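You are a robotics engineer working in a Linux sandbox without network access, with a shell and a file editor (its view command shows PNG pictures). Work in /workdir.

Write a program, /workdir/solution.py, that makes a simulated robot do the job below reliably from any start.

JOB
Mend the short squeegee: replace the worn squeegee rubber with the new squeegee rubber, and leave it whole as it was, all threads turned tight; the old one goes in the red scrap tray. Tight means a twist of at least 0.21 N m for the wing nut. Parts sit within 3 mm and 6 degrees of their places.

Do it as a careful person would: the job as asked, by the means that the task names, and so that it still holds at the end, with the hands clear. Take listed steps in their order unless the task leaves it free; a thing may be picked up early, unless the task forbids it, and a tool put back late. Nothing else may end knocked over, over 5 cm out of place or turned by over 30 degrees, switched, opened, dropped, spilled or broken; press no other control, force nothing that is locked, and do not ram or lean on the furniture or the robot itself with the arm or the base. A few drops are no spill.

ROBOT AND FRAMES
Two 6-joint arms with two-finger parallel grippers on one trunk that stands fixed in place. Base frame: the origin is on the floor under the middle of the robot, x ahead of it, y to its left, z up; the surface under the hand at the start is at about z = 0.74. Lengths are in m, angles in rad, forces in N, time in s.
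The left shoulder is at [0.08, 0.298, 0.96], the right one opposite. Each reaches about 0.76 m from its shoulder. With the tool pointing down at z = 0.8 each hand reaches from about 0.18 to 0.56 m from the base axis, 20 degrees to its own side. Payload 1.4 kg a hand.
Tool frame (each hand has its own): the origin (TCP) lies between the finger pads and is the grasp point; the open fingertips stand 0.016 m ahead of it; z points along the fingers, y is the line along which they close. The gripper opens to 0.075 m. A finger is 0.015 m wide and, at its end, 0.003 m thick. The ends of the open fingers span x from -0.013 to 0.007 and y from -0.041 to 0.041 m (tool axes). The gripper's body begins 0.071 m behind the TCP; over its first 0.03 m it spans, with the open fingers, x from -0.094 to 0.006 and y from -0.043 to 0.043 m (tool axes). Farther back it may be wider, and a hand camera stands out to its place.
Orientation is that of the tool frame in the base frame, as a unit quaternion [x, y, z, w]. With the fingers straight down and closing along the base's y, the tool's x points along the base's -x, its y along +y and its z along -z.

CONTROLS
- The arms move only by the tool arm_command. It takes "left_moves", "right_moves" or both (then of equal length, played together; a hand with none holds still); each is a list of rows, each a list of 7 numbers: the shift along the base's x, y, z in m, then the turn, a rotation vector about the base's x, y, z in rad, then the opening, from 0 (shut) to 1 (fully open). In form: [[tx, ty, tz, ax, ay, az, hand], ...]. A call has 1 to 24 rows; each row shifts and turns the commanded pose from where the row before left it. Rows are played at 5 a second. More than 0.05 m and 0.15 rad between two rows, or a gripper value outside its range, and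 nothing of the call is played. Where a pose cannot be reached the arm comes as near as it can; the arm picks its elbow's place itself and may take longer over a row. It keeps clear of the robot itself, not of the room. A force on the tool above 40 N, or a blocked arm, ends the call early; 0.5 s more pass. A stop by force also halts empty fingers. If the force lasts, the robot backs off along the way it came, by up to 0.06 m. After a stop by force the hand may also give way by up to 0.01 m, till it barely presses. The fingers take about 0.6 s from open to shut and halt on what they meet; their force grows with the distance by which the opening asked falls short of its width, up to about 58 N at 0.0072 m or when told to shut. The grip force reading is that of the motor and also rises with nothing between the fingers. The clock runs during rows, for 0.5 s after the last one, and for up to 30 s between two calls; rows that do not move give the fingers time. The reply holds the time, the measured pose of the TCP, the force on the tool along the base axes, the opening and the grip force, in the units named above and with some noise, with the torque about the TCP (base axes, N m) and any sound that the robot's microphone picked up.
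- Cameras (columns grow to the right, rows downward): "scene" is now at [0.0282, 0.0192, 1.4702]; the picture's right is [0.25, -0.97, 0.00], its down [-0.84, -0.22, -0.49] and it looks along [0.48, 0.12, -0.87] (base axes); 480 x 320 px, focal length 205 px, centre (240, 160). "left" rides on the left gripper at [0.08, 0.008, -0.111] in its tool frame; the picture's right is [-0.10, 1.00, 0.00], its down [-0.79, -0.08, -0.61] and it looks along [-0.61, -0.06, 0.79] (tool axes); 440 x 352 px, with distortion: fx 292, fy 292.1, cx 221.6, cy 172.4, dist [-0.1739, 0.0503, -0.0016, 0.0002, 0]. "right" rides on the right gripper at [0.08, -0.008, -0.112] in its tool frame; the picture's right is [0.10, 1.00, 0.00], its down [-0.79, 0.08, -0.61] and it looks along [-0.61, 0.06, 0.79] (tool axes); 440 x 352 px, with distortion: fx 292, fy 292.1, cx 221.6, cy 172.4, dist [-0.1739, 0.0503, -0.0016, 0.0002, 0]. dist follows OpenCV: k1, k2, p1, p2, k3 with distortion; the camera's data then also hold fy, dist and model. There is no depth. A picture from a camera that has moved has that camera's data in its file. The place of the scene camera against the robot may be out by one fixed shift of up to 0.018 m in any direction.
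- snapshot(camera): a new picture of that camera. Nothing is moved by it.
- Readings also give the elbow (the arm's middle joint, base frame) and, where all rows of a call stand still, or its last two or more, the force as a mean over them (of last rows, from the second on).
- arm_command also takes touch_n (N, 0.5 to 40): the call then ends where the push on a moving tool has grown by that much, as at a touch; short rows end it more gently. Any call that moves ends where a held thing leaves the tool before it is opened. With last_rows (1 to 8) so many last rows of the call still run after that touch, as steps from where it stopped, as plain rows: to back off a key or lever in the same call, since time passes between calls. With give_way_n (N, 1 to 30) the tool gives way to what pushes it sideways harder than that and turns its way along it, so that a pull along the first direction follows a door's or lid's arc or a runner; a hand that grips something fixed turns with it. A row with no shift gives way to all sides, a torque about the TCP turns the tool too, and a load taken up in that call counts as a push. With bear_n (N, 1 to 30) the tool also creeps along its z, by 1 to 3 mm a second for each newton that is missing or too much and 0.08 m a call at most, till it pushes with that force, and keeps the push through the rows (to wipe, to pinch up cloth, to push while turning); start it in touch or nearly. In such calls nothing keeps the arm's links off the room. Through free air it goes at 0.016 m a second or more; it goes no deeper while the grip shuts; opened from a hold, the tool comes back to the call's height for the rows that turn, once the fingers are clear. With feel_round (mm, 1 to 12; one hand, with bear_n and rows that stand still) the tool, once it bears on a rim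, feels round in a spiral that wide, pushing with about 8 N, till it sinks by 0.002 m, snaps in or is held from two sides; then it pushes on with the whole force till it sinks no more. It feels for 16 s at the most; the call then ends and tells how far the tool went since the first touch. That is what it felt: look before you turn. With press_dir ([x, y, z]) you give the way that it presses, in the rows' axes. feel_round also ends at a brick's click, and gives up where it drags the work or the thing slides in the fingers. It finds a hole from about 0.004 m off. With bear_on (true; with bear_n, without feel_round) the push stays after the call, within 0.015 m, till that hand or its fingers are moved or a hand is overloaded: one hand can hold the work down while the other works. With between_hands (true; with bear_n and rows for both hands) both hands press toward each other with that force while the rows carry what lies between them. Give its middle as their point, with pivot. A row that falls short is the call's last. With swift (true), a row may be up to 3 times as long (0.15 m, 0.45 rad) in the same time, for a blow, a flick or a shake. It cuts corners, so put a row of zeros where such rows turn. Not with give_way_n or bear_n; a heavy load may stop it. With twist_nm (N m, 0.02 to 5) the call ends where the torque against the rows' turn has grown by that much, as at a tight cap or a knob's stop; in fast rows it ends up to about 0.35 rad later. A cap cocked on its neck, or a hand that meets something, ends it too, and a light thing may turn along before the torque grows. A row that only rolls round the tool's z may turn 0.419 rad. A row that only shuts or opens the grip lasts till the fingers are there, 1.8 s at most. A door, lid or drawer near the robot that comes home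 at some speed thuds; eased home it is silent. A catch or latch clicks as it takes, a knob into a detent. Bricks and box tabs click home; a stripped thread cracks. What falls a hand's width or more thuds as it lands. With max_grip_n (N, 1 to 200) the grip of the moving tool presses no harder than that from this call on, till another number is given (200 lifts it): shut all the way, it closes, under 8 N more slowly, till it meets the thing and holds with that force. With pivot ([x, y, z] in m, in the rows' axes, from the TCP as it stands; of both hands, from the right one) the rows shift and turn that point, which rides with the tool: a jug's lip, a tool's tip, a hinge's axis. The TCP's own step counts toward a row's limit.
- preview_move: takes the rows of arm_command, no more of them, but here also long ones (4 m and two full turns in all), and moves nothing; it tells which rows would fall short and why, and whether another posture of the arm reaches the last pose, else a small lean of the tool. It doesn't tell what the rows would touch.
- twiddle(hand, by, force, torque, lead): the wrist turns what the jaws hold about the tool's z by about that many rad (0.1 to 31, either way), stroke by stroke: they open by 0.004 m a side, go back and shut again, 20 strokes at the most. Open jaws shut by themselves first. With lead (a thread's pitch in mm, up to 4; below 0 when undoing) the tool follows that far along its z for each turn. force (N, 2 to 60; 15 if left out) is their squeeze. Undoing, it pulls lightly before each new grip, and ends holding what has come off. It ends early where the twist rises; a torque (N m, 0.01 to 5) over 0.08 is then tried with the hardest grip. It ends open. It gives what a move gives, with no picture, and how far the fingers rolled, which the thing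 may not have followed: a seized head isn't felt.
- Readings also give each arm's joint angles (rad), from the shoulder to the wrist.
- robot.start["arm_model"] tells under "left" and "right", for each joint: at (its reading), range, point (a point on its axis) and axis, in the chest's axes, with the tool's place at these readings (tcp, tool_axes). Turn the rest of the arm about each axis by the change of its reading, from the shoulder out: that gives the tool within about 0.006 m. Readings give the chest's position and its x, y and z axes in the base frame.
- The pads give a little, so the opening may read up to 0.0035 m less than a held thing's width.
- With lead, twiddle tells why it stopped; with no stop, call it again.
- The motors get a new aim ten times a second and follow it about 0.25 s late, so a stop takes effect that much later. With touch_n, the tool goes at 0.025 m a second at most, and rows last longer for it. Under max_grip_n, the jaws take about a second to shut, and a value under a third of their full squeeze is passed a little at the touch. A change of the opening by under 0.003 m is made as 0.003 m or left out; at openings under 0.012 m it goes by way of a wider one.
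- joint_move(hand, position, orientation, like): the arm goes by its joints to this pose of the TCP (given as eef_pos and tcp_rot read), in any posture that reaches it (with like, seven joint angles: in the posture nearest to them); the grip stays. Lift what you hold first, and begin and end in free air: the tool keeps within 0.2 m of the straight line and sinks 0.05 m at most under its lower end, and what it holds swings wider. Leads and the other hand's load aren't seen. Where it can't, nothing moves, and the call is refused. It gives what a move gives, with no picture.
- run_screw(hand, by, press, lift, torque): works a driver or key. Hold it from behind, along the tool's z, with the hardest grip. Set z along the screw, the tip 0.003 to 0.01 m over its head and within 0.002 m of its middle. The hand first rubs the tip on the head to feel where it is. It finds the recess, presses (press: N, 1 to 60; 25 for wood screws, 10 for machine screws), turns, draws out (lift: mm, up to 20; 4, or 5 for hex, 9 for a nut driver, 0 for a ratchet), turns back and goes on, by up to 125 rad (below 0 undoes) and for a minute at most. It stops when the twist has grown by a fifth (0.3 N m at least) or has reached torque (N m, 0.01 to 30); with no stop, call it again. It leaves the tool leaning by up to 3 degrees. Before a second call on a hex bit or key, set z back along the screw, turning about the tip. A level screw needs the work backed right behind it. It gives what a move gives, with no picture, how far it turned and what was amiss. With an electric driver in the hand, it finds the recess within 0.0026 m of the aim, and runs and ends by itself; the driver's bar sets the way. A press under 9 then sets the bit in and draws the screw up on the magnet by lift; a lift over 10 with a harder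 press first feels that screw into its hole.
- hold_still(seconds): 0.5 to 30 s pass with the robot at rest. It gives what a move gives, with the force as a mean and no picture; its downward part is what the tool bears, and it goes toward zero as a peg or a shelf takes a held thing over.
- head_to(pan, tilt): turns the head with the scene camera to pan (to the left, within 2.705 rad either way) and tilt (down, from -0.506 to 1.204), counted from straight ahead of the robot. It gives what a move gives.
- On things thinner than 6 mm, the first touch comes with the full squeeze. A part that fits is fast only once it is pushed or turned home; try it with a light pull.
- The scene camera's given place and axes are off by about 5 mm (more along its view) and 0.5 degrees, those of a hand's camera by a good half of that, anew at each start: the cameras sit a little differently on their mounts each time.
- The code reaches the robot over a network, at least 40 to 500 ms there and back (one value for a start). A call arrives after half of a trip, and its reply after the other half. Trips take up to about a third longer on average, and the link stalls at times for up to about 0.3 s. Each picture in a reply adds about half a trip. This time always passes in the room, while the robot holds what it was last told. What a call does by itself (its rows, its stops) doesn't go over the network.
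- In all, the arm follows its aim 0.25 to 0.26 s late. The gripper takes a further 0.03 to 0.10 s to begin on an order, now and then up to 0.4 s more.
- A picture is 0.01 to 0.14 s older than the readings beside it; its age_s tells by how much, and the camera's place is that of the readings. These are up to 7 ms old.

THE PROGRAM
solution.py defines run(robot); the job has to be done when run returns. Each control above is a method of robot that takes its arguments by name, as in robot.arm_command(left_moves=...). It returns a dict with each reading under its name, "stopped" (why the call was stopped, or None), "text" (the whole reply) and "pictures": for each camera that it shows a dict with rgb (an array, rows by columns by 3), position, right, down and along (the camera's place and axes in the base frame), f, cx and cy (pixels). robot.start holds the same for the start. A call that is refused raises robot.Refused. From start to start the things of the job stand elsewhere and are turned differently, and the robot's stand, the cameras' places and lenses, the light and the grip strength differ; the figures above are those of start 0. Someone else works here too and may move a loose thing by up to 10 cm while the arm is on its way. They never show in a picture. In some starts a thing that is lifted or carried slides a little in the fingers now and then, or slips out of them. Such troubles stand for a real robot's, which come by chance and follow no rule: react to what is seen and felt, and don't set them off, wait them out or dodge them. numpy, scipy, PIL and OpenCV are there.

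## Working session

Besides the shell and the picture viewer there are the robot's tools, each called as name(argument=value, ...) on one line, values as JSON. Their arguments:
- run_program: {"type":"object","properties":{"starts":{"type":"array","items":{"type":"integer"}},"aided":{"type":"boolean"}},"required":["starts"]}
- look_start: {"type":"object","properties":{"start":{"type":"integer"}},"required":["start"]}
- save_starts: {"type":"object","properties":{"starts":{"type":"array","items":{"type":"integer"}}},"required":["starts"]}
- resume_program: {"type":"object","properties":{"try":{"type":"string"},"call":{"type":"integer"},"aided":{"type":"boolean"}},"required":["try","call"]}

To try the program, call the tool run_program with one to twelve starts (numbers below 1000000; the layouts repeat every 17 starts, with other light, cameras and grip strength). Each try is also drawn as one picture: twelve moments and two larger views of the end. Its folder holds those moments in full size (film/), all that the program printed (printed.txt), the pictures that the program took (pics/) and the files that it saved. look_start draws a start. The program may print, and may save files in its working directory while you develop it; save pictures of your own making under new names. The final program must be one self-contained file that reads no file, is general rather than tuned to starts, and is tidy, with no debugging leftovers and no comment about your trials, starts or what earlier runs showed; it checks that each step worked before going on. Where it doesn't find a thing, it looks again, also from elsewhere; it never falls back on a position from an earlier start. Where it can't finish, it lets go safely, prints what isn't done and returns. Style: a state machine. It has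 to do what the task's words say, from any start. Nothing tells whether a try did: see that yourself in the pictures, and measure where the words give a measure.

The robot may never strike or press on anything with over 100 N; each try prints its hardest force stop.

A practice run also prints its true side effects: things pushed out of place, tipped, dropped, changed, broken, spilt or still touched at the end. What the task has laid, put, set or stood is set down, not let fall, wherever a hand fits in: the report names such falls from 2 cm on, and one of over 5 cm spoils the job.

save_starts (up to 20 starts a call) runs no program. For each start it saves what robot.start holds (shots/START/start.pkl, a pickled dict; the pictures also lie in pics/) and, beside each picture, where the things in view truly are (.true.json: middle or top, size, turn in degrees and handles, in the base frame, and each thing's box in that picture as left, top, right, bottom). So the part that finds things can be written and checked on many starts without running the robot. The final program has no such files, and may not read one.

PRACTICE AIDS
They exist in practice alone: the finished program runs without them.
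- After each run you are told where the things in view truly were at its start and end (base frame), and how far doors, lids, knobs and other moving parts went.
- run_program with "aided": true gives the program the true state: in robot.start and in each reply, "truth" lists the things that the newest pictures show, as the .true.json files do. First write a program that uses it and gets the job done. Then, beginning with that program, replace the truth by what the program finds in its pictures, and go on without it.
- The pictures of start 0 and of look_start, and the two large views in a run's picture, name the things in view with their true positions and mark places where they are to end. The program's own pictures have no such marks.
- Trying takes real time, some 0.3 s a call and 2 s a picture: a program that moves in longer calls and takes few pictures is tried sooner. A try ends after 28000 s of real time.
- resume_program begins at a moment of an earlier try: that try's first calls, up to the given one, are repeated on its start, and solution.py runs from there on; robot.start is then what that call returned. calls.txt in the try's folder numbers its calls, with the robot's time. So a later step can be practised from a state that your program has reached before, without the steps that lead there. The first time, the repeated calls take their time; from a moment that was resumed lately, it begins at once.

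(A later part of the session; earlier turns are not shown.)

run_program(starts=[90,64,67,78,79,80,82,87,103,107,119,230])

```text
start 90: the program ran to its end; ended at 1441 s after 930 calls; force stops 0; side effects: none; picture: runs/077_start90/film.png
truly, at the start (base frame, m): new squeegee rubber middle [0.469, 0.145, 0.761], turned -90.0 degrees; clamp bar middle [0.455, -0.09, 0.768], turned -90.0 degrees; wing nut middle [0.455, -0.045, 0.781], turned -90.0 degrees; wing nut middle [0.455, -0.135, 0.781], turned -90.0 degrees; worn squeegee rubber middle [0.443, -0.09, 0.759], turned -90.0 degrees; red scrap tray top [0.475, -0.33, 0.753], turned -90.0 degrees; red scrap tray middle [0.475, -0.33, 0.761], turned -90.0 degrees; squeegee work board middle [0.425, -0.09, 0.748], turned -90.0 degrees; squeegee holder middle [0.479, -0.09, 0.767], turned -90.0 degrees
truly, at the end (base frame, m): new squeegee rubber middle [0.444, -0.09, 0.759], turned -90.0 degrees; clamp bar middle [0.456, -0.09, 0.768], turned -90.0 degrees; wing nut middle [0.456, -0.045, 0.781], turned 5.0 degrees; wing nut middle [0.455, -0.135, 0.781], turned 4.0 degrees; worn squeegee rubber middle [0.474, -0.331, 0.757], turned -88.0 degrees; red scrap tray top [0.475, -0.33, 0.753], turned -90.0 degrees; red scrap tray middle [0.475, -0.33, 0.761], turned -90.0 degrees; printed yellow t-shirt middle [0.491, 0.52, 0.775], its own corners (two of the hem, then the upper outer ends) [[0.572, 0.515, 0.742], [0.496, 0.497, 0.741], [0.475, 0.618, 0.741], [0.552, 0.447, 0.743]], the middle of its top edge [0.399, 0.573, 0.742], 17% lying open; squeegee work board middle [0.425, -0.09, 0.748], turned -90.0 degrees; squeegee holder middle [0.479, -0.09, 0.767], turned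 -90.0 degrees
step: find the squeegee and the parts
step: unscrew the wing nuts
step: take the wing nuts off
step: unscrew the wing nuts
step: take the wing nuts off
step: take the clamp bar off
step: put the worn rubber in the scrap tray
step: fit the new rubber
step: put the clamp bar back
step: put the wing nuts back
step: tighten the wing nuts
the wing nut holds a twist of 0.45 N m
step: put the wing nuts back
step: tighten the wing nuts
the wing nut holds a twist of 0.45 N m
step: check that both wing nuts are tight
the wing nut holds a twist of 0.43 N m
the wing nut holds a twist of 0.46 N m
step: check the mended squeegee
done: the new rubber is clamped, both wing nuts are tight, and the worn rubber is in the scrap tray

start 64: the program ran to its end; ended at 1495 s after 899 calls; force stops 0; side effects: none; picture: runs/077_start64/film.png
truly, at the start (base frame, m): new squeegee rubber middle [0.469, 0.245, 0.761], turned -90.0 degrees; clamp bar middle [0.455, 0.01, 0.768], turned -90.0 degrees; wing nut middle [0.455, 0.055, 0.781], turned -90.0 degrees; wing nut middle [0.455, -0.035, 0.781], turned -90.0 degrees; worn squeegee rubber middle [0.443, 0.01, 0.759], turned -90.0 degrees; red scrap tray top [0.475, -0.23, 0.753], turned -90.0 degrees; squeegee work board middle [0.425, 0.01, 0.748], turned -90.0 degrees; squeegee holder middle [0.479, 0.01, 0.767], turned -90.0 degrees; red scrap tray middle [0.475, -0.23, 0.761], turned -90.0 degrees; squeegee leaflet middle [0.721, -0.02, 0.873], turned -92.0 degrees
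truly, at the end (base frame, m): new squeegee rubber middle [0.444, 0.011, 0.759], turned -90.0 degrees; clamp bar middle [0.456, 0.011, 0.768], turned -90.0 degrees; wing nut middle [0.456, 0.056, 0.781], turned -168.0 degrees; wing nut middle [0.455, -0.034, 0.781], turned -58.0 degrees; worn squeegee rubber middle [0.476, -0.231, 0.757], turned -90.0 degrees; red scrap tray top [0.475, -0.23, 0.753], turned -90.0 degrees; red scrap tray middle [0.475, -0.23, 0.761], turned -90.0 degrees; printed yellow t-shirt middle [0.491, 0.62, 0.775], its own corners (two of the hem, then the upper outer ends) [[0.571, 0.616, 0.742], [0.496, 0.598, 0.741], [0.474, 0.719, 0.741], [0.552, 0.547, 0.743]], the middle of its top edge [0.399, 0.673, 0.742], 17% lying open
step: find the squeegee and the parts
step: unscrew the wing nuts
step: take the wing nuts off
step: unscrew the wing nuts
step: take the wing nuts off
step: take the clamp bar off
step: put the worn rubber in the scrap tray
step: fit the new rubber
step: put the clamp bar back
step: put the wing nuts back
step: tighten the wing nuts
the wing nut holds a twist of 0.45 N m
step: put the wing nuts back
step: tighten the wing nuts
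the wing nut holds a twist of 0.46 N m
step: check that both wing nuts are tight
the wing nut holds a twist of 0.43 N m
the wing nut holds a twist of 0.52 N m
step: check the mended squeegee
done: the new rubber is clamped, both wing nuts are tight, and the worn rubber is in the scrap tray

start 67: the program ran to its end; ended at 1778 s after 930 calls; force stops 0; side effects: none; picture: runs/077_start67/film.png
truly, at the start (base frame, m): new squeegee rubber middle [0.469, 0.195, 0.761], turned -90.0 degrees; clamp bar middle [0.455, -0.04, 0.768], turned -90.0 degrees; wing nut middle [0.455, 0.005, 0.781], turned -90.0 degrees; wing nut middle [0.455, -0.085, 0.781], turned -90.0 degrees; worn squeegee rubber middle [0.444, -0.04, 0.759], turned -90.0 degrees; red scrap tray top [0.475, -0.28, 0.753], turned -90.0 degrees; squeegee work board middle [0.425, -0.04, 0.748], turned -90.0 degrees; squeegee holder middle [0.479, -0.04, 0.767], turned -90.0 degrees; red scrap tray middle [0.475, -0.28, 0.761], turned -90.0 degrees
truly, at the end (base frame, m): new squeegee rubber middle [0.444, -0.039, 0.759], turned -90.0 degrees; clamp bar middle [0.456, -0.04, 0.768], turned -90.0 degrees; wing nut middle [0.456, 0.006, 0.781], turned 144.0 degrees; wing nut middle [0.455, -0.084, 0.781], turned 3.0 degrees; worn squeegee rubber middle [0.474, -0.283, 0.757], turned -89.0 degrees; red scrap tray top [0.475, -0.279, 0.753], turned -90.0 degrees; red scrap tray middle [0.475, -0.279, 0.761], turned -90.0 degrees; printed yellow t-shirt middle [0.491, 0.57, 0.775], its own corners (two of the hem, then the upper outer ends) [[0.571, 0.566, 0.742], [0.496, 0.548, 0.741], [0.474, 0.669, 0.741], [0.552, 0.497, 0.743]], the middle of its top edge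 [0.399, 0.623, 0.742], 17% lying open; squeegee work board middle [0.425, -0.039, 0.748], turned -90.0 degrees; squeegee holder middle [0.479, -0.039, 0.767], turned -90.0 degrees
step: find the squeegee and the parts
step: unscrew the wing nuts
step: take the wing nuts off
step: unscrew the wing nuts
step: take the wing nuts off
step: take the clamp bar off
step: put the worn rubber in the scrap tray
step: fit the new rubber
step: put the clamp bar back
step: put the wing nuts back
step: tighten the wing nuts
the wing nut holds a twist of 0.44 N m
step: put the wing nuts back
step: tighten the wing nuts
the wing nut holds a twist of 0.43 N m
step: check that both wing nuts are tight
the wing nut holds a twist of 0.49 N m
the wing nut holds a twist of 0.75 N m
step: check the mended squeegee
done: the new rubber is clamped, both wing nuts are tight, and the worn rubber is in the scrap tray

start 78: the program ran to its end; ended at 1496 s after 942 calls; force stops 0; side effects: none; picture: runs/077_start78/film.png
truly, at the start (base frame, m): new squeegee rubber middle [0.469, 0.245, 0.761], turned -90.0 degrees; clamp bar middle [0.455, 0.01, 0.768], turned -90.0 degrees; wing nut middle [0.455, 0.055, 0.781], turned -90.0 degrees; wing nut middle [0.455, -0.035, 0.781], turned -90.0 degrees; worn squeegee rubber middle [0.443, 0.01, 0.759], turned -90.0 degrees; red scrap tray top [0.475, -0.23, 0.753], turned -90.0 degrees; squeegee work board middle [0.425, 0.01, 0.748], turned -90.0 degrees; red scrap tray middle [0.475, -0.23, 0.761], turned -90.0 degrees; squeegee holder middle [0.479, 0.01, 0.767], turned -90.0 degrees
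truly, at the end (base frame, m): new squeegee rubber middle [0.444, 0.011, 0.759], turned -90.0 degrees; clamp bar middle [0.456, 0.011, 0.768], turned -91.0 degrees; wing nut middle [0.456, 0.056, 0.781], turned -165.0 degrees; wing nut middle [0.455, -0.034, 0.781], turned -68.0 degrees; worn squeegee rubber middle [0.475, -0.227, 0.757], turned -90.0 degrees; red scrap tray top [0.475, -0.23, 0.753], turned -90.0 degrees; red scrap tray middle [0.475, -0.23, 0.761], turned -90.0 degrees; printed yellow t-shirt middle [0.491, 0.62, 0.775], its own corners (two of the hem, then the upper outer ends) [[0.572, 0.615, 0.742], [0.496, 0.597, 0.741], [0.475, 0.718, 0.741], [0.552, 0.547, 0.743]], the middle of its top edge [0.399, 0.673, 0.742], 17% lying open; squeegee work board middle [0.425, 0.01, 0.748], turned -90.0 degrees
step: find the squeegee and the parts
step: unscrew the wing nuts
step: take the wing nuts off
step: unscrew the wing nuts
step: take the wing nuts off
step: take the clamp bar off
step: put the worn rubber in the scrap tray
step: fit the new rubber
failed: the new rubber slipped out of the fingers
step: fit the new rubber
step: put the clamp bar back
step: put the wing nuts back
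step: tighten the wing nuts
the wing nut holds a twist of 0.46 N m
step: put the wing nuts back
step: tighten the wing nuts
the wing nut holds a twist of 0.42 N m
step: check that both wing nuts are tight
the wing nut holds a twist of 0.49 N m
the wing nut holds a twist of 0.48 N m
step: check the mended squeegee
done: the new rubber is clamped, both wing nuts are tight, and the worn rubber is in the scrap tray

start 79: the program ran to its end; ended at 1612 s after 968 calls; force stops 0; side effects: none; picture: runs/077_start79/film.png
truly, at the start (base frame, m): new squeegee rubber middle [0.469, 0.145, 0.761], turned -90.0 degrees; clamp bar middle [0.455, -0.09, 0.768], turned -90.0 degrees; wing nut middle [0.455, -0.045, 0.781], turned -90.0 degrees; wing nut middle [0.455, -0.135, 0.781], turned -90.0 degrees; worn squeegee rubber middle [0.443, -0.09, 0.759], turned -90.0 degrees; red scrap tray top [0.475, -0.33, 0.753], turned -90.0 degrees; squeegee work board middle [0.425, -0.09, 0.748], turned -90.0 degrees; red scrap tray middle [0.475, -0.33, 0.761], turned -90.0 degrees; squeegee holder middle [0.479, -0.09, 0.767], turned -90.0 degrees; squeegee leaflet middle [0.694, -0.089, 0.873], turned -89.0 degrees
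truly, at the end (base frame, m): new squeegee rubber middle [0.444, -0.09, 0.759], turned -91.0 degrees; clamp bar middle [0.456, -0.089, 0.768], turned -90.0 degrees; wing nut middle [0.456, -0.045, 0.781], turned 8.0 degrees; wing nut middle [0.455, -0.135, 0.781], turned 2.0 degrees; worn squeegee rubber middle [0.476, -0.328, 0.757], turned -90.0 degrees; red scrap tray top [0.475, -0.329, 0.753], turned -90.0 degrees; red scrap tray middle [0.475, -0.329, 0.761], turned -90.0 degrees; printed yellow t-shirt middle [0.491, 0.52, 0.775], its own corners (two of the hem, then the upper outer ends) [[0.572, 0.515, 0.742], [0.496, 0.497, 0.741], [0.475, 0.618, 0.741], [0.552, 0.447, 0.743]], the middle of its top edge [0.399, 0.573, 0.742], 17% lying open; squeegee work board middle [0.425, -0.09, 0.748], turned -90.0 degrees; squeegee holder middle [0.479, -0.09, 0.767], turned -90.0 degrees
step: find the squeegee and the parts
step: unscrew the wing nuts
step: take the wing nuts off
step: unscrew the wing nuts
step: take the wing nuts off
step: take the clamp bar off
step: put the worn rubber in the scrap tray
step: fit the new rubber
step: put the clamp bar back
step: put the wing nuts back
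step: tighten the wing nuts
the wing nut holds a twist of 0.37 N m
the wing nut holds a twist of 0.46 N m
step: put the wing nuts back
step: tighten the wing nuts
the wing nut holds a twist of 0.44 N m
step: check that both wing nuts are tight
the wing nut holds a twist of 0.46 N m
the wing nut holds a twist of 0.45 N m
step: check the mended squeegee
done: the new rubber is clamped, both wing nuts are tight, and the worn rubber is in the scrap tray

start 80: the program ran to its end; ended at 1510 s after 920 calls; force stops 0; side effects: none; picture: runs/077_start80/film.png
truly, at the start (base frame, m): new squeegee rubber middle [0.469, 0.245, 0.761], turned -90.0 degrees; clamp bar middle [0.455, 0.01, 0.768], turned -90.0 degrees; wing nut middle [0.455, 0.055, 0.781], turned -90.0 degrees; wing nut middle [0.455, -0.035, 0.781], turned -90.0 degrees; worn squeegee rubber middle [0.443, 0.01, 0.759], turned -90.0 degrees; red scrap tray top [0.475, -0.23, 0.753], turned -90.0 degrees; squeegee work board middle [0.425, 0.01, 0.748], turned -90.0 degrees; red scrap tray middle [0.475, -0.23, 0.761], turned -90.0 degrees; squeegee holder middle [0.479, 0.01, 0.767], turned -90.0 degrees; squeegee leaflet middle [0.724, 0.104, 0.873], turned -86.0 degrees
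truly, at the end (base frame, m): new squeegee rubber middle [0.444, 0.011, 0.759], turned -90.0 degrees; clamp bar middle [0.455, 0.01, 0.768], turned -90.0 degrees; wing nut middle [0.456, 0.055, 0.781], turned 124.0 degrees; wing nut middle [0.455, -0.035, 0.781], turned -66.0 degrees; worn squeegee rubber middle [0.476, -0.229, 0.757], turned -90.0 degrees; red scrap tray top [0.475, -0.23, 0.753], turned -90.0 degrees; red scrap tray middle [0.475, -0.23, 0.761], turned -90.0 degrees; printed yellow t-shirt middle [0.491, 0.62, 0.775], its own corners (two of the hem, then the upper outer ends) [[0.571, 0.616, 0.742], [0.496, 0.598, 0.741], [0.474, 0.719, 0.741], [0.552, 0.547, 0.743]], the middle of its top edge [0.399, 0.673, 0.742], 17% lying open; squeegee work board middle [0.425, 0.01, 0.748], turned -90.0 degrees
step: find the squeegee and the parts
step: unscrew the wing nuts
step: take the wing nuts off
step: unscrew the wing nuts
step: take the wing nuts off
step: take the clamp bar off
step: put the worn rubber in the scrap tray
step: fit the new rubber
step: put the clamp bar back
step: put the wing nuts back
step: tighten the wing nuts
the wing nut holds a twist of 0.44 N m
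step: put the wing nuts back
step: tighten the wing nuts
the wing nut holds a twist of 0.44 N m
step: check that both wing nuts are tight
the wing nut holds a twist of 0.47 N m
the wing nut holds a twist of 0.51 N m
step: check the mended squeegee
done: the new rubber is clamped, both wing nuts are tight, and the worn rubber is in the scrap tray

start 82: the program ran to its end; ended at 1674 s after 912 calls; force stops 0; side effects: none; picture: runs/077_start82/film.png
truly, at the start (base frame, m): new squeegee rubber middle [0.469, 0.195, 0.761], turned -90.0 degrees; clamp bar middle [0.455, -0.04, 0.768], turned -90.0 degrees; wing nut middle [0.455, 0.005, 0.781], turned -90.0 degrees; wing nut middle [0.455, -0.085, 0.781], turned -90.0 degrees; worn squeegee rubber middle [0.444, -0.04, 0.759], turned -90.0 degrees; red scrap tray top [0.475, -0.28, 0.753], turned -90.0 degrees; squeegee work board middle [0.425, -0.04, 0.748], turned -90.0 degrees; red scrap tray middle [0.475, -0.28, 0.761], turned -90.0 degrees; squeegee holder middle [0.479, -0.04, 0.767], turned -90.0 degrees
truly, at the end (base frame, m): new squeegee rubber middle [0.444, -0.039, 0.759], turned -90.0 degrees; clamp bar middle [0.456, -0.039, 0.768], turned -90.0 degrees; wing nut middle [0.455, 0.006, 0.781], turned 1.0 degrees; wing nut middle [0.455, -0.084, 0.781], turned 11.0 degrees; worn squeegee rubber middle [0.475, -0.284, 0.757], turned -89.0 degrees; red scrap tray top [0.475, -0.279, 0.753], turned -90.0 degrees; red scrap tray middle [0.475, -0.279, 0.761], turned -90.0 degrees; printed yellow t-shirt middle [0.491, 0.57, 0.775], its own corners (two of the hem, then the upper outer ends) [[0.571, 0.566, 0.742], [0.496, 0.548, 0.741], [0.474, 0.669, 0.741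], [0.552, 0.497, 0.743]], the middle of its top edge [0.399, 0.623, 0.742], 17% lying open; squeegee work board middle [0.425, -0.039, 0.748], turned -90.0 degrees; squeegee holder middle [0.479, -0.039, 0.767], turned -90.0 degrees
step: find the squeegee and the parts
step: unscrew the wing nuts
step: take the wing nuts off
step: unscrew the wing nuts
step: take the wing nuts off
step: take the clamp bar off
step: put the worn rubber in the scrap tray
step: fit the new rubber
step: put the clamp bar back
step: put the wing nuts back
step: tighten the wing nuts
the wing nut holds a twist of 0.45 N m
step: put the wing nuts back
step: tighten the wing nuts
the wing nut holds a twist of 0.42 N m
step: check that both wing nuts are tight
the wing nut holds a twist of 0.50 N m
the wing nut holds a twist of 0.48 N m
step: check the mended squeegee
done: the new rubber is clamped, both wing nuts are tight, and the worn rubber is in the scrap tray

start 87: the program ran to its end; ended at 1605 s after 895 calls; force stops 0; side effects: none; picture: runs/077_start87/film.png
truly, at the start (base frame, m): new squeegee rubber middle [0.419, 0.345, 0.761], turned -90.0 degrees; clamp bar middle [0.405, 0.11, 0.768], turned -90.0 degrees; wing nut middle [0.405, 0.155, 0.781], turned -90.0 degrees; wing nut middle [0.405, 0.065, 0.781], turned -90.0 degrees; worn squeegee rubber middle [0.393, 0.11, 0.759], turned -90.0 degrees; squeegee work board middle [0.375, 0.11, 0.748], turned -90.0 degrees; red scrap tray middle [0.425, -0.13, 0.761], turned -90.0 degrees; squeegee holder middle [0.429, 0.11, 0.767], turned -90.0 degrees; squeegee leaflet middle [0.668, 0.117, 0.873], turned -92.0 degrees
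truly, at the end (base frame, m): new squeegee rubber middle [0.395, 0.111, 0.759], turned -90.0 degrees; clamp bar middle [0.405, 0.11, 0.768], turned -90.0 degrees; wing nut middle [0.406, 0.155, 0.781], turned 131.0 degrees; wing nut middle [0.405, 0.065, 0.781], turned 123.0 degrees; worn squeegee rubber middle [0.425, -0.131, 0.757], turned -90.0 degrees; red scrap tray top [0.426, -0.13, 0.753], turned -90.0 degrees; squeegee work board middle [0.375, 0.11, 0.748], turned -90.0 degrees; red scrap tray middle [0.426, -0.13, 0.761], turned -90.0 degrees; squeegee holder middle [0.429, 0.11, 0.767], turned -90.0 degrees; printed yellow t-shirt middle [0.441, 0.72, 0.775], its own corners (two of the hem, then the upper outer ends) [[0.521, 0.716, 0.742], [0.446, 0.697, 0.741], [0.424, 0.818, 0.741], [0.501, 0.647, 0.743]], the middle of its top edge [0.349, 0.773, 0.742], 17% lying open
step: find the squeegee and the parts
step: unscrew the wing nuts
step: take the wing nuts off
step: unscrew the wing nuts
step: take the wing nuts off
step: take the clamp bar off
step: put the worn rubber in the scrap tray
step: fit the new rubber
step: put the clamp bar back
step: put the wing nuts back
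step: tighten the wing nuts
the wing nut holds a twist of 0.43 N m
step: put the wing nuts back
step: tighten the wing nuts
the wing nut holds a twist of 0.48 N m
step: check that both wing nuts are tight
the wing nut holds a twist of 0.43 N m
the wing nut holds a twist of 0.44 N m
step: check the mended squeegee
done: the new rubber is clamped, both wing nuts are tight, and the worn rubber is in the scrap tray

start 103: the program ran to its end; ended at 1509 s after 879 calls; force stops 0; side effects: none; picture: runs/077_start103/film.png
truly, at the start (base frame, m): new squeegee rubber middle [0.369, 0.295, 0.761], turned -90.0 degrees; clamp bar middle [0.355, 0.06, 0.768], turned -90.0 degrees; wing nut middle [0.355, 0.105, 0.781], turned -90.0 degrees; wing nut middle [0.355, 0.015, 0.781], turned -90.0 degrees; worn squeegee rubber middle [0.343, 0.06, 0.759], turned -90.0 degrees; red scrap tray top [0.375, -0.18, 0.753], turned -90.0 degrees; red scrap tray middle [0.375, -0.18, 0.761], turned -90.0 degrees; squeegee holder middle [0.379, 0.06, 0.767], turned -90.0 degrees; squeegee work board middle [0.325, 0.06, 0.748], turned -90.0 degrees; squeegee leaflet middle [0.632, 0.076, 0.873], turned -97.0 degrees
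truly, at the end (base frame, m): new squeegee rubber middle [0.344, 0.06, 0.759], turned -90.0 degrees; clamp bar middle [0.356, 0.061, 0.768], turned -90.0 degrees; wing nut middle [0.356, 0.105, 0.781], turned 126.0 degrees; wing nut middle [0.355, 0.015, 0.781], turned -72.0 degrees; worn squeegee rubber middle [0.376, -0.179, 0.757], turned -90.0 degrees; red scrap tray top [0.376, -0.18, 0.753], turned -90.0 degrees; red scrap tray middle [0.376, -0.18, 0.761], turned -90.0 degrees; squeegee work board middle [0.325, 0.06, 0.748], turned -90.0 degrees; squeegee holder middle [0.379, 0.06, 0.767], turned -90.0 degrees; printed yellow t-shirt middle [0.391, 0.67, 0.775], its own corners (two of the hem, then the upper outer ends) [[0.471, 0.666, 0.742], [0.396, 0.647, 0.741], [0.374, 0.768, 0.741], [0.452, 0.597, 0.743]], the middle of its top edge [0.299, 0.723, 0.742], 17% lying open
step: find the squeegee and the parts
step: unscrew the wing nuts
step: take the wing nuts off
step: unscrew the wing nuts
step: take the wing nuts off
step: take the clamp bar off
step: put the worn rubber in the scrap tray
step: fit the new rubber
step: put the clamp bar back
step: put the wing nuts back
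step: tighten the wing nuts
the wing nut holds a twist of 0.43 N m
step: put the wing nuts back
step: tighten the wing nuts
the wing nut holds a twist of 0.43 N m
step: check that both wing nuts are tight
the wing nut holds a twist of 0.49 N m
the wing nut holds a twist of 0.43 N m
step: check the mended squeegee
done: the new rubber is clamped, both wing nuts are tight, and the worn rubber is in the scrap tray

start 107: the program ran to its end; ended at 1414 s after 892 calls; force stops 0; side effects: none; picture: runs/077_start107/film.png
truly, at the start (base frame, m): new squeegee rubber middle [0.469, 0.145, 0.761], turned -90.0 degrees; clamp bar middle [0.455, -0.09, 0.768], turned -90.0 degrees; wing nut middle [0.455, -0.045, 0.781], turned -90.0 degrees; wing nut middle [0.455, -0.135, 0.781], turned -90.0 degrees; worn squeegee rubber middle [0.443, -0.09, 0.759], turned -90.0 degrees; red scrap tray top [0.475, -0.33, 0.753], turned -90.0 degrees; red scrap tray middle [0.475, -0.33, 0.761], turned -90.0 degrees; squeegee work board middle [0.425, -0.09, 0.748], turned -90.0 degrees; squeegee holder middle [0.479, -0.09, 0.767], turned -90.0 degrees
truly, at the end (base frame, m): new squeegee rubber middle [0.443, -0.089, 0.759], turned -90.0 degrees; clamp bar middle [0.456, -0.09, 0.768], turned -91.0 degrees; wing nut middle [0.456, -0.045, 0.781], turned 15.0 degrees; wing nut middle [0.455, -0.135, 0.781], turned -179.0 degrees; worn squeegee rubber middle [0.475, -0.331, 0.757], turned -90.0 degrees; red scrap tray top [0.475, -0.33, 0.753], turned -90.0 degrees; red scrap tray middle [0.475, -0.33, 0.761], turned -90.0 degrees; printed yellow t-shirt middle [0.491, 0.52, 0.775], its own corners (two of the hem, then the upper outer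 ends) [[0.572, 0.515, 0.742], [0.496, 0.497, 0.741], [0.475, 0.618, 0.741], [0.552, 0.447, 0.743]], the middle of its top edge [0.399, 0.573, 0.742], 17% lying open; squeegee work board middle [0.425, -0.09, 0.748], turned -90.0 degrees; squeegee holder middle [0.479, -0.09, 0.767], turned -90.0 degrees
step: find the squeegee and the parts
step: unscrew the wing nuts
step: take the wing nuts off
step: unscrew the wing nuts
step: take the wing nuts off
step: take the clamp bar off
step: put the worn rubber in the scrap tray
step: fit the new rubber
step: put the clamp bar back
step: put the wing nuts back
step: tighten the wing nuts
the wing nut holds a twist of 0.47 N m
step: put the wing nuts back
step: tighten the wing nuts
the wing nut holds a twist of 0.47 N m
step: check that both wing nuts are tight
the wing nut holds a twist of 0.50 N m
the wing nut holds a twist of 0.49 N m
step: check the mended squeegee
done: the new rubber is clamped, both wing nuts are tight, and the worn rubber is in the scrap tray

start 119: the program ran to its end; ended at 897 s after 490 calls; force stops 0; side effects: squeegee holder was pushed out of place; squeegee holder is still touched; squeegee worn is still touched; picture: runs/077_start119/film.png
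truly, at the start (base frame, m): new squeegee rubber middle [0.419, 0.345, 0.761], turned -90.0 degrees; clamp bar middle [0.405, 0.11, 0.768], turned -90.0 degrees; wing nut middle [0.405, 0.155, 0.781], turned -90.0 degrees; wing nut middle [0.405, 0.065, 0.781], turned -90.0 degrees; worn squeegee rubber middle [0.393, 0.11, 0.759], turned -90.0 degrees; red scrap tray top [0.425, -0.13, 0.753], turned -90.0 degrees; squeegee work board middle [0.375, 0.11, 0.748], turned -90.0 degrees; squeegee holder middle [0.429, 0.11, 0.767], turned -90.0 degrees; red scrap tray middle [0.425, -0.13, 0.761], turned -90.0 degrees; squeegee leaflet middle [0.679, 0.192, 0.873], turned -103.0 degrees
truly, at the end (base frame, m): new squeegee rubber middle [0.419, 0.345, 0.761], turned -90.0 degrees; clamp bar middle [0.326, 0.11, 0.753], turned -90.0 degrees; worn squeegee rubber middle [0.244, -0.33, 0.945], turned -176.0 degrees; red scrap tray top [0.425, -0.13, 0.753], turned -90.0 degrees; squeegee holder middle [0.245, -0.367, 0.946], turned -176.0 degrees; squeegee work board middle [0.375, 0.11, 0.748], turned -90.0 degrees; red scrap tray middle [0.425, -0.13, 0.761], turned -90.0 degrees; printed yellow t-shirt middle [0.441, 0.72, 0.775], its own corners (two of the hem, then the upper outer ends) [[0.521, 0.716, 0.742], [0.446, 0.697, 0.741], [0.424, 0.818, 0.741], [0.501, 0.647, 0.743]], the middle of its top edge [0.349, 0.773, 0.742], 17% lying open
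step: find the squeegee and the parts
step: unscrew the wing nuts
step: take the wing nuts off
step: unscrew the wing nuts
step: take the wing nuts off
step: take the clamp bar off
failed: the clamp bar slipped out of the fingers
step: take the clamp bar off
step: put the worn rubber in the scrap tray
failed: the worn rubber did not lie flat and had to be pushed
step: put the worn rubber in the scrap tray
failed: the worn rubber is out of reach
step: put the worn rubber in the scrap tray
failed: the worn rubber is out of reach
step: put the worn rubber in the scrap tray
failed: the worn rubber is out of reach
step: put the worn rubber in the scrap tray
failed: the worn rubber is out of reach
step: put the worn rubber in the scrap tray
failed: the worn rubber is out of reach
step: put the worn rubber in the scrap tray
failed: the worn rubber is out of reach
step: put the worn rubber in the scrap tray
failed: the worn rubber is out of reach
not done: put the worn rubber in the scrap tray; fit the new rubber; put the clamp bar back; put the wing nuts back; tighten the wing nuts; check that both wing nuts are tight; check the mended squeegee

start 230: the program ran to its end; ended at 1686 s after 940 calls; force stops 0; side effects: none; picture: runs/077_start230/film.png
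truly, at the start (base frame, m): new squeegee rubber middle [0.519, 0.295, 0.761], turned -90.0 degrees; clamp bar middle [0.505, 0.06, 0.768], turned -90.0 degrees; wing nut middle [0.505, 0.105, 0.781], turned -90.0 degrees; wing nut middle [0.505, 0.015, 0.781], turned -90.0 degrees; worn squeegee rubber middle [0.493, 0.06, 0.759], turned -90.0 degrees; red scrap tray top [0.525, -0.18, 0.753], turned -90.0 degrees; squeegee work board middle [0.475, 0.06, 0.748], turned -90.0 degrees; squeegee holder middle [0.529, 0.06, 0.767], turned -90.0 degrees; red scrap tray middle [0.525, -0.18, 0.761], turned -90.0 degrees; squeegee leaflet middle [0.742, 0.109, 0.873], turned -94.0 degrees
truly, at the end (base frame, m): new squeegee rubber middle [0.494, 0.059, 0.759], turned -91.0 degrees; clamp bar middle [0.505, 0.061, 0.768], turned -90.0 degrees; wing nut middle [0.506, 0.105, 0.781], turned -66.0 degrees; wing nut middle [0.505, 0.015, 0.781], turned -176.0 degrees; worn squeegee rubber middle [0.526, -0.173, 0.757], turned -90.0 degrees; red scrap tray top [0.525, -0.18, 0.753], turned -90.0 degrees; red scrap tray middle [0.525, -0.18, 0.761], turned -90.0 degrees; squeegee work board middle [0.475, 0.06, 0.748], turned -90.0 degrees
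step: find the squeegee and the parts
step: unscrew the wing nuts
step: take the wing nuts off
step: unscrew the wing nuts
step: take the wing nuts off
step: take the clamp bar off
step: put the worn rubber in the scrap tray
step: fit the new rubber
step: put the clamp bar back
step: put the wing nuts back
step: tighten the wing nuts
the wing nut holds a twist of 0.43 N m
step: put the wing nuts back
step: tighten the wing nuts
the wing nut holds a twist of 0.45 N m
step: check that both wing nuts are tight
the wing nut holds a twist of 0.46 N m
the wing nut holds a twist of 0.48 N m
step: check the mended squeegee
done: the new rubber is clamped, both wing nuts are tight, and the worn rubber is in the scrap tray
```

```bash
cd /workdir && ls runs/077_start119 && cat runs/077_start119/printed.txt | tail -40 && wc -l runs/077_start119/calls.txt && ls runs/077_start119/pics | wc -l && cmp solution.py my/sol_v5.py && wc -l src/*
```

```text
calls.txt
film
film.png
pics
printed.txt
solution.py
step: find the squeegee and the parts
step: unscrew the wing nuts
step: take the wing nuts off
step: unscrew the wing nuts
step: take the wing nuts off
step: take the clamp bar off
failed: the clamp bar slipped out of the fingers
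step: take the clamp bar off
step: put the worn rubber in the scrap tray
failed: the worn rubber did not lie flat and had to be pushed
step: put the worn rubber in the scrap tray
failed: the worn rubber is out of reach
step: put the worn rubber in the scrap tray
failed: the worn rubber is out of reach
step: put the worn rubber in the scrap tray
failed: the worn rubber is out of reach
step: put the worn rubber in the scrap tray
failed: the worn rubber is out of reach
step: put the worn rubber in the scrap tray
failed: the worn rubber is out of reach
step: put the worn rubber in the scrap tray
failed: the worn rubber is out of reach
step: put the worn rubber in the scrap tray
failed: the worn rubber is out of reach
not done: put the worn rubber in the scrap tray; fit the new rubber; put the clamp bar back; put the wing nuts back; tighten the wing nuts; check that both wing nuts are tight; check the mended squeegee
490 runs/077_start119/calls.txt
188
   153 src/a_base.py
   329 src/b_view.py
   172 src/c_board.py
   266 src/d_arm.py
   198 src/e_cell.py
   363 src/f_parts.py
   739 src/g_job.py
  2220 total
```

View /workdir/runs/077_start119/film.png

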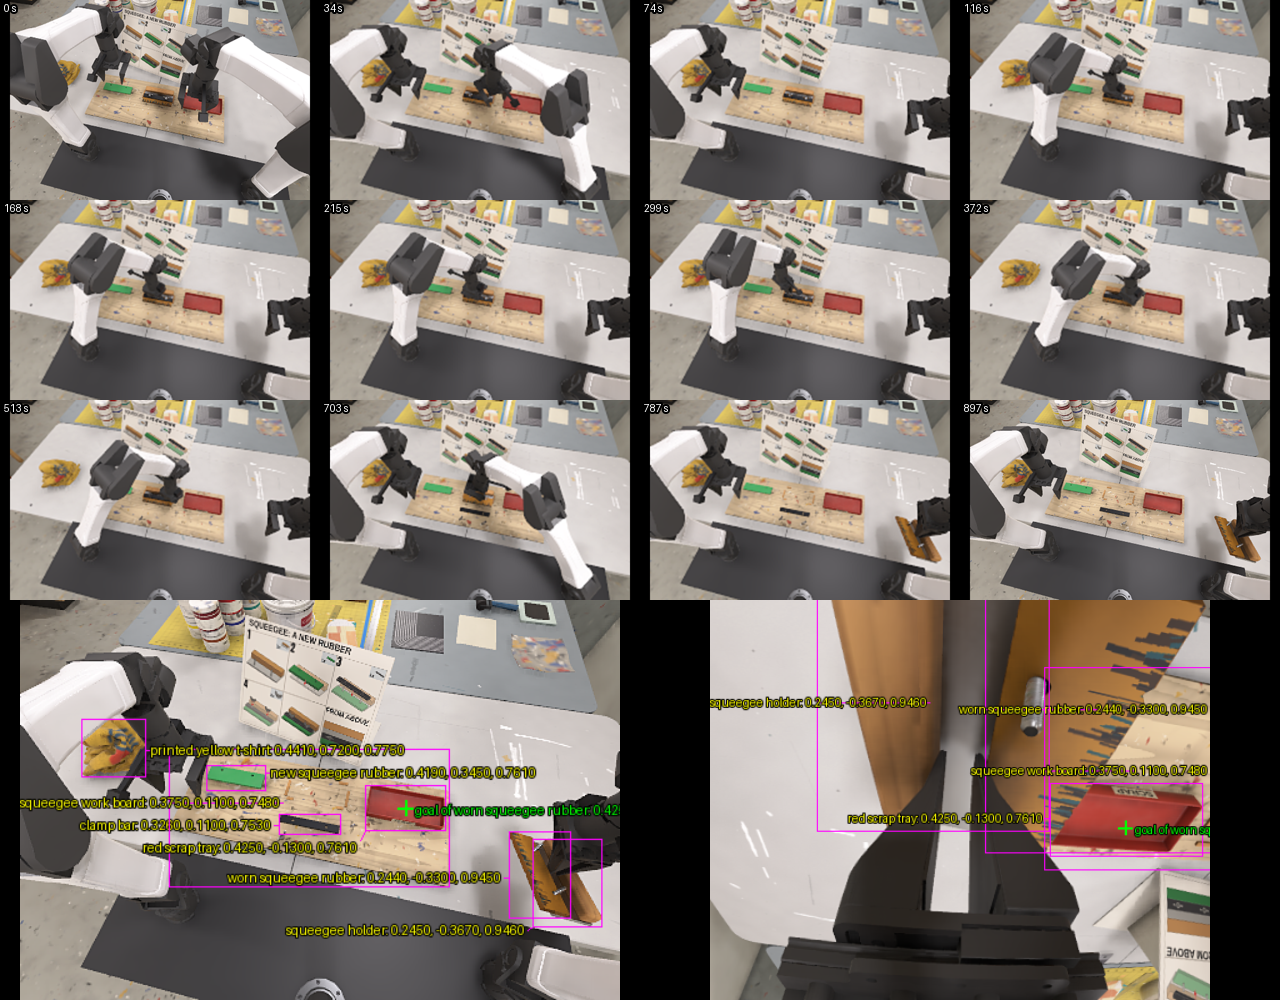

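```bash
cd /workdir && awk 'NR>=330 && NR<=440' runs/077_start119/calls.txt | cut -c1-200; ls runs/077_start119/pics | tail -80 | tr '\n' ' '
```

```text
330 596.6 s hold_still
331 597.5 s arm_command
332 598.4 s arm_command
333 599.5 s arm_command
334 600.6 s hold_still
335 601.7 s arm_command
336 603.6 s arm_command
337 603.8 s snapshot
338 606.6 s arm_command
339 606.8 s snapshot
340 608.8 s arm_command
341 610.9 s arm_command
342 611.0 s snapshot
343 613.3 s arm_command
344 613.5 s snapshot
345 615.5 s arm_command
346 615.7 s snapshot
347 618.4 s arm_command
348 620.1 s arm_command
349 622.4 s arm_command
350 622.6 s snapshot
351 624.1 s arm_command
352 625.4 s arm_command
353 626.7 s arm_command
354 628.0 s arm_command
355 629.2 s arm_command
356 630.5 s arm_command
357 631.8 s arm_command
358 633.1 s arm_command
359 634.4 s arm_command
360 639.9 s arm_command
361 641.6 s arm_command
362 642.7 s arm_command
363 645.1 s arm_command
364 647.4 s arm_command
365 647.6 s snapshot
366 651.0 s arm_command
367 651.1 s snapshot
368 655.6 s arm_command
369 657.7 s arm_command
370 657.9 s snapshot
371 660.1 s arm_command
372 660.2 s snapshot
373 662.3 s arm_command
374 662.4 s snapshot
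375 663.8 s arm_command
376 664.0 s snapshot
377 665.7 s arm_command
378 667.2 s arm_command
379 668.7 s arm_command
380 670.2 s arm_command
381 671.7 s arm_command
382 673.2 s arm_command
383 674.7 s arm_command
384 677.4 s arm_command
385 679.1 s arm_command
386 679.3 s snapshot
387 681.4 s arm_command
388 682.9 s arm_command
389 684.2 s arm_command
390 685.5 s arm_command
391 686.8 s arm_command
392 687.7 s arm_command
393 689.4 s arm_command
394 689.5 s snapshot
395 692.3 s arm_command
396 694.8 s arm_command
397 699.1 s arm_command
398 701.0 s arm_command
399 701.2 s snapshot
400 703.5 s arm_command
401 704.9 s arm_command
402 707.0 s arm_command
403 707.2 s snapshot
404 708.9 s arm_command
405 710.2 s arm_command
406 711.5 s arm_command
407 712.8 s arm_command
408 714.1 s arm_command
409 715.4 s arm_command
410 715.6 s snapshot
411 717.1 s arm_command
412 720.4 s arm_command
413 721.2 s arm_command
414 727.8 s arm_command
415 729.5 s arm_command
416 730.6 s arm_command
417 733.8 s arm_command
418 733.9 s snapshot
419 736.6 s arm_command
420 736.8 s snapshot
421 740.2 s arm_command
422 743.3 s arm_command
423 743.5 s snapshot
424 745.5 s arm_command
425 745.6 s snapshot
426 748.5 s arm_command
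427 748.6 s snapshot
428 751.5 s arm_command
429 751.7 s snapshot
430 755.1 s arm_command
431 755.3 s snapshot
432 762.1 s arm_command
433 765.9 s arm_command
434 766.0 s snapshot
435 768.3 s arm_command
436 768.5 s snapshot
437 771.4 s arm_command
438 771.5 s snapshot
439 774.5 s arm_command
440 774.6 s snapshot
412_left.json 412_left.png 415_left.json 415_left.png 417_left.json 417_left.png 419_left.json 419_left.png 421_left.json 421_left.png 432_left.json 432_left.png 440_left.json 440_left.png 445_right.json 445_right.png 450_right.json 450_right.png 457_right.json 457_right.png 465_right.json 465_right.png 467_right.json 467_right.png 471_left.json 471_left.png 473_left.json 473_left.png 475_left.json 475_left.png 477_left.json 477_left.png 479_left.json 479_left.png 482_right.json 482_right.png 484_right.json 484_right.png 486_right.json 486_right.png 488_right.json 488_right.png 491_left.json 491_left.png 495_right.json 495_right.png 497_right.json 497_right.png 499_right.json 499_right.png 502_left.json 502_left.png 505_right.json 505_right.png 508_left.json 508_left.png 512_right.json 512_right.png 515_left.json 515_left.png 518_right.json 518_right.png 520_right.json 520_right.png 522_right.json 522_right.png 524_right.json 524_right.png 527_left.json 527_left.png 530_right.json 530_right.png 533_right.json 533_right.png 535_right.json 535_right.png 537_right.json 537_right.png 540_left.json 540_left.png 
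```

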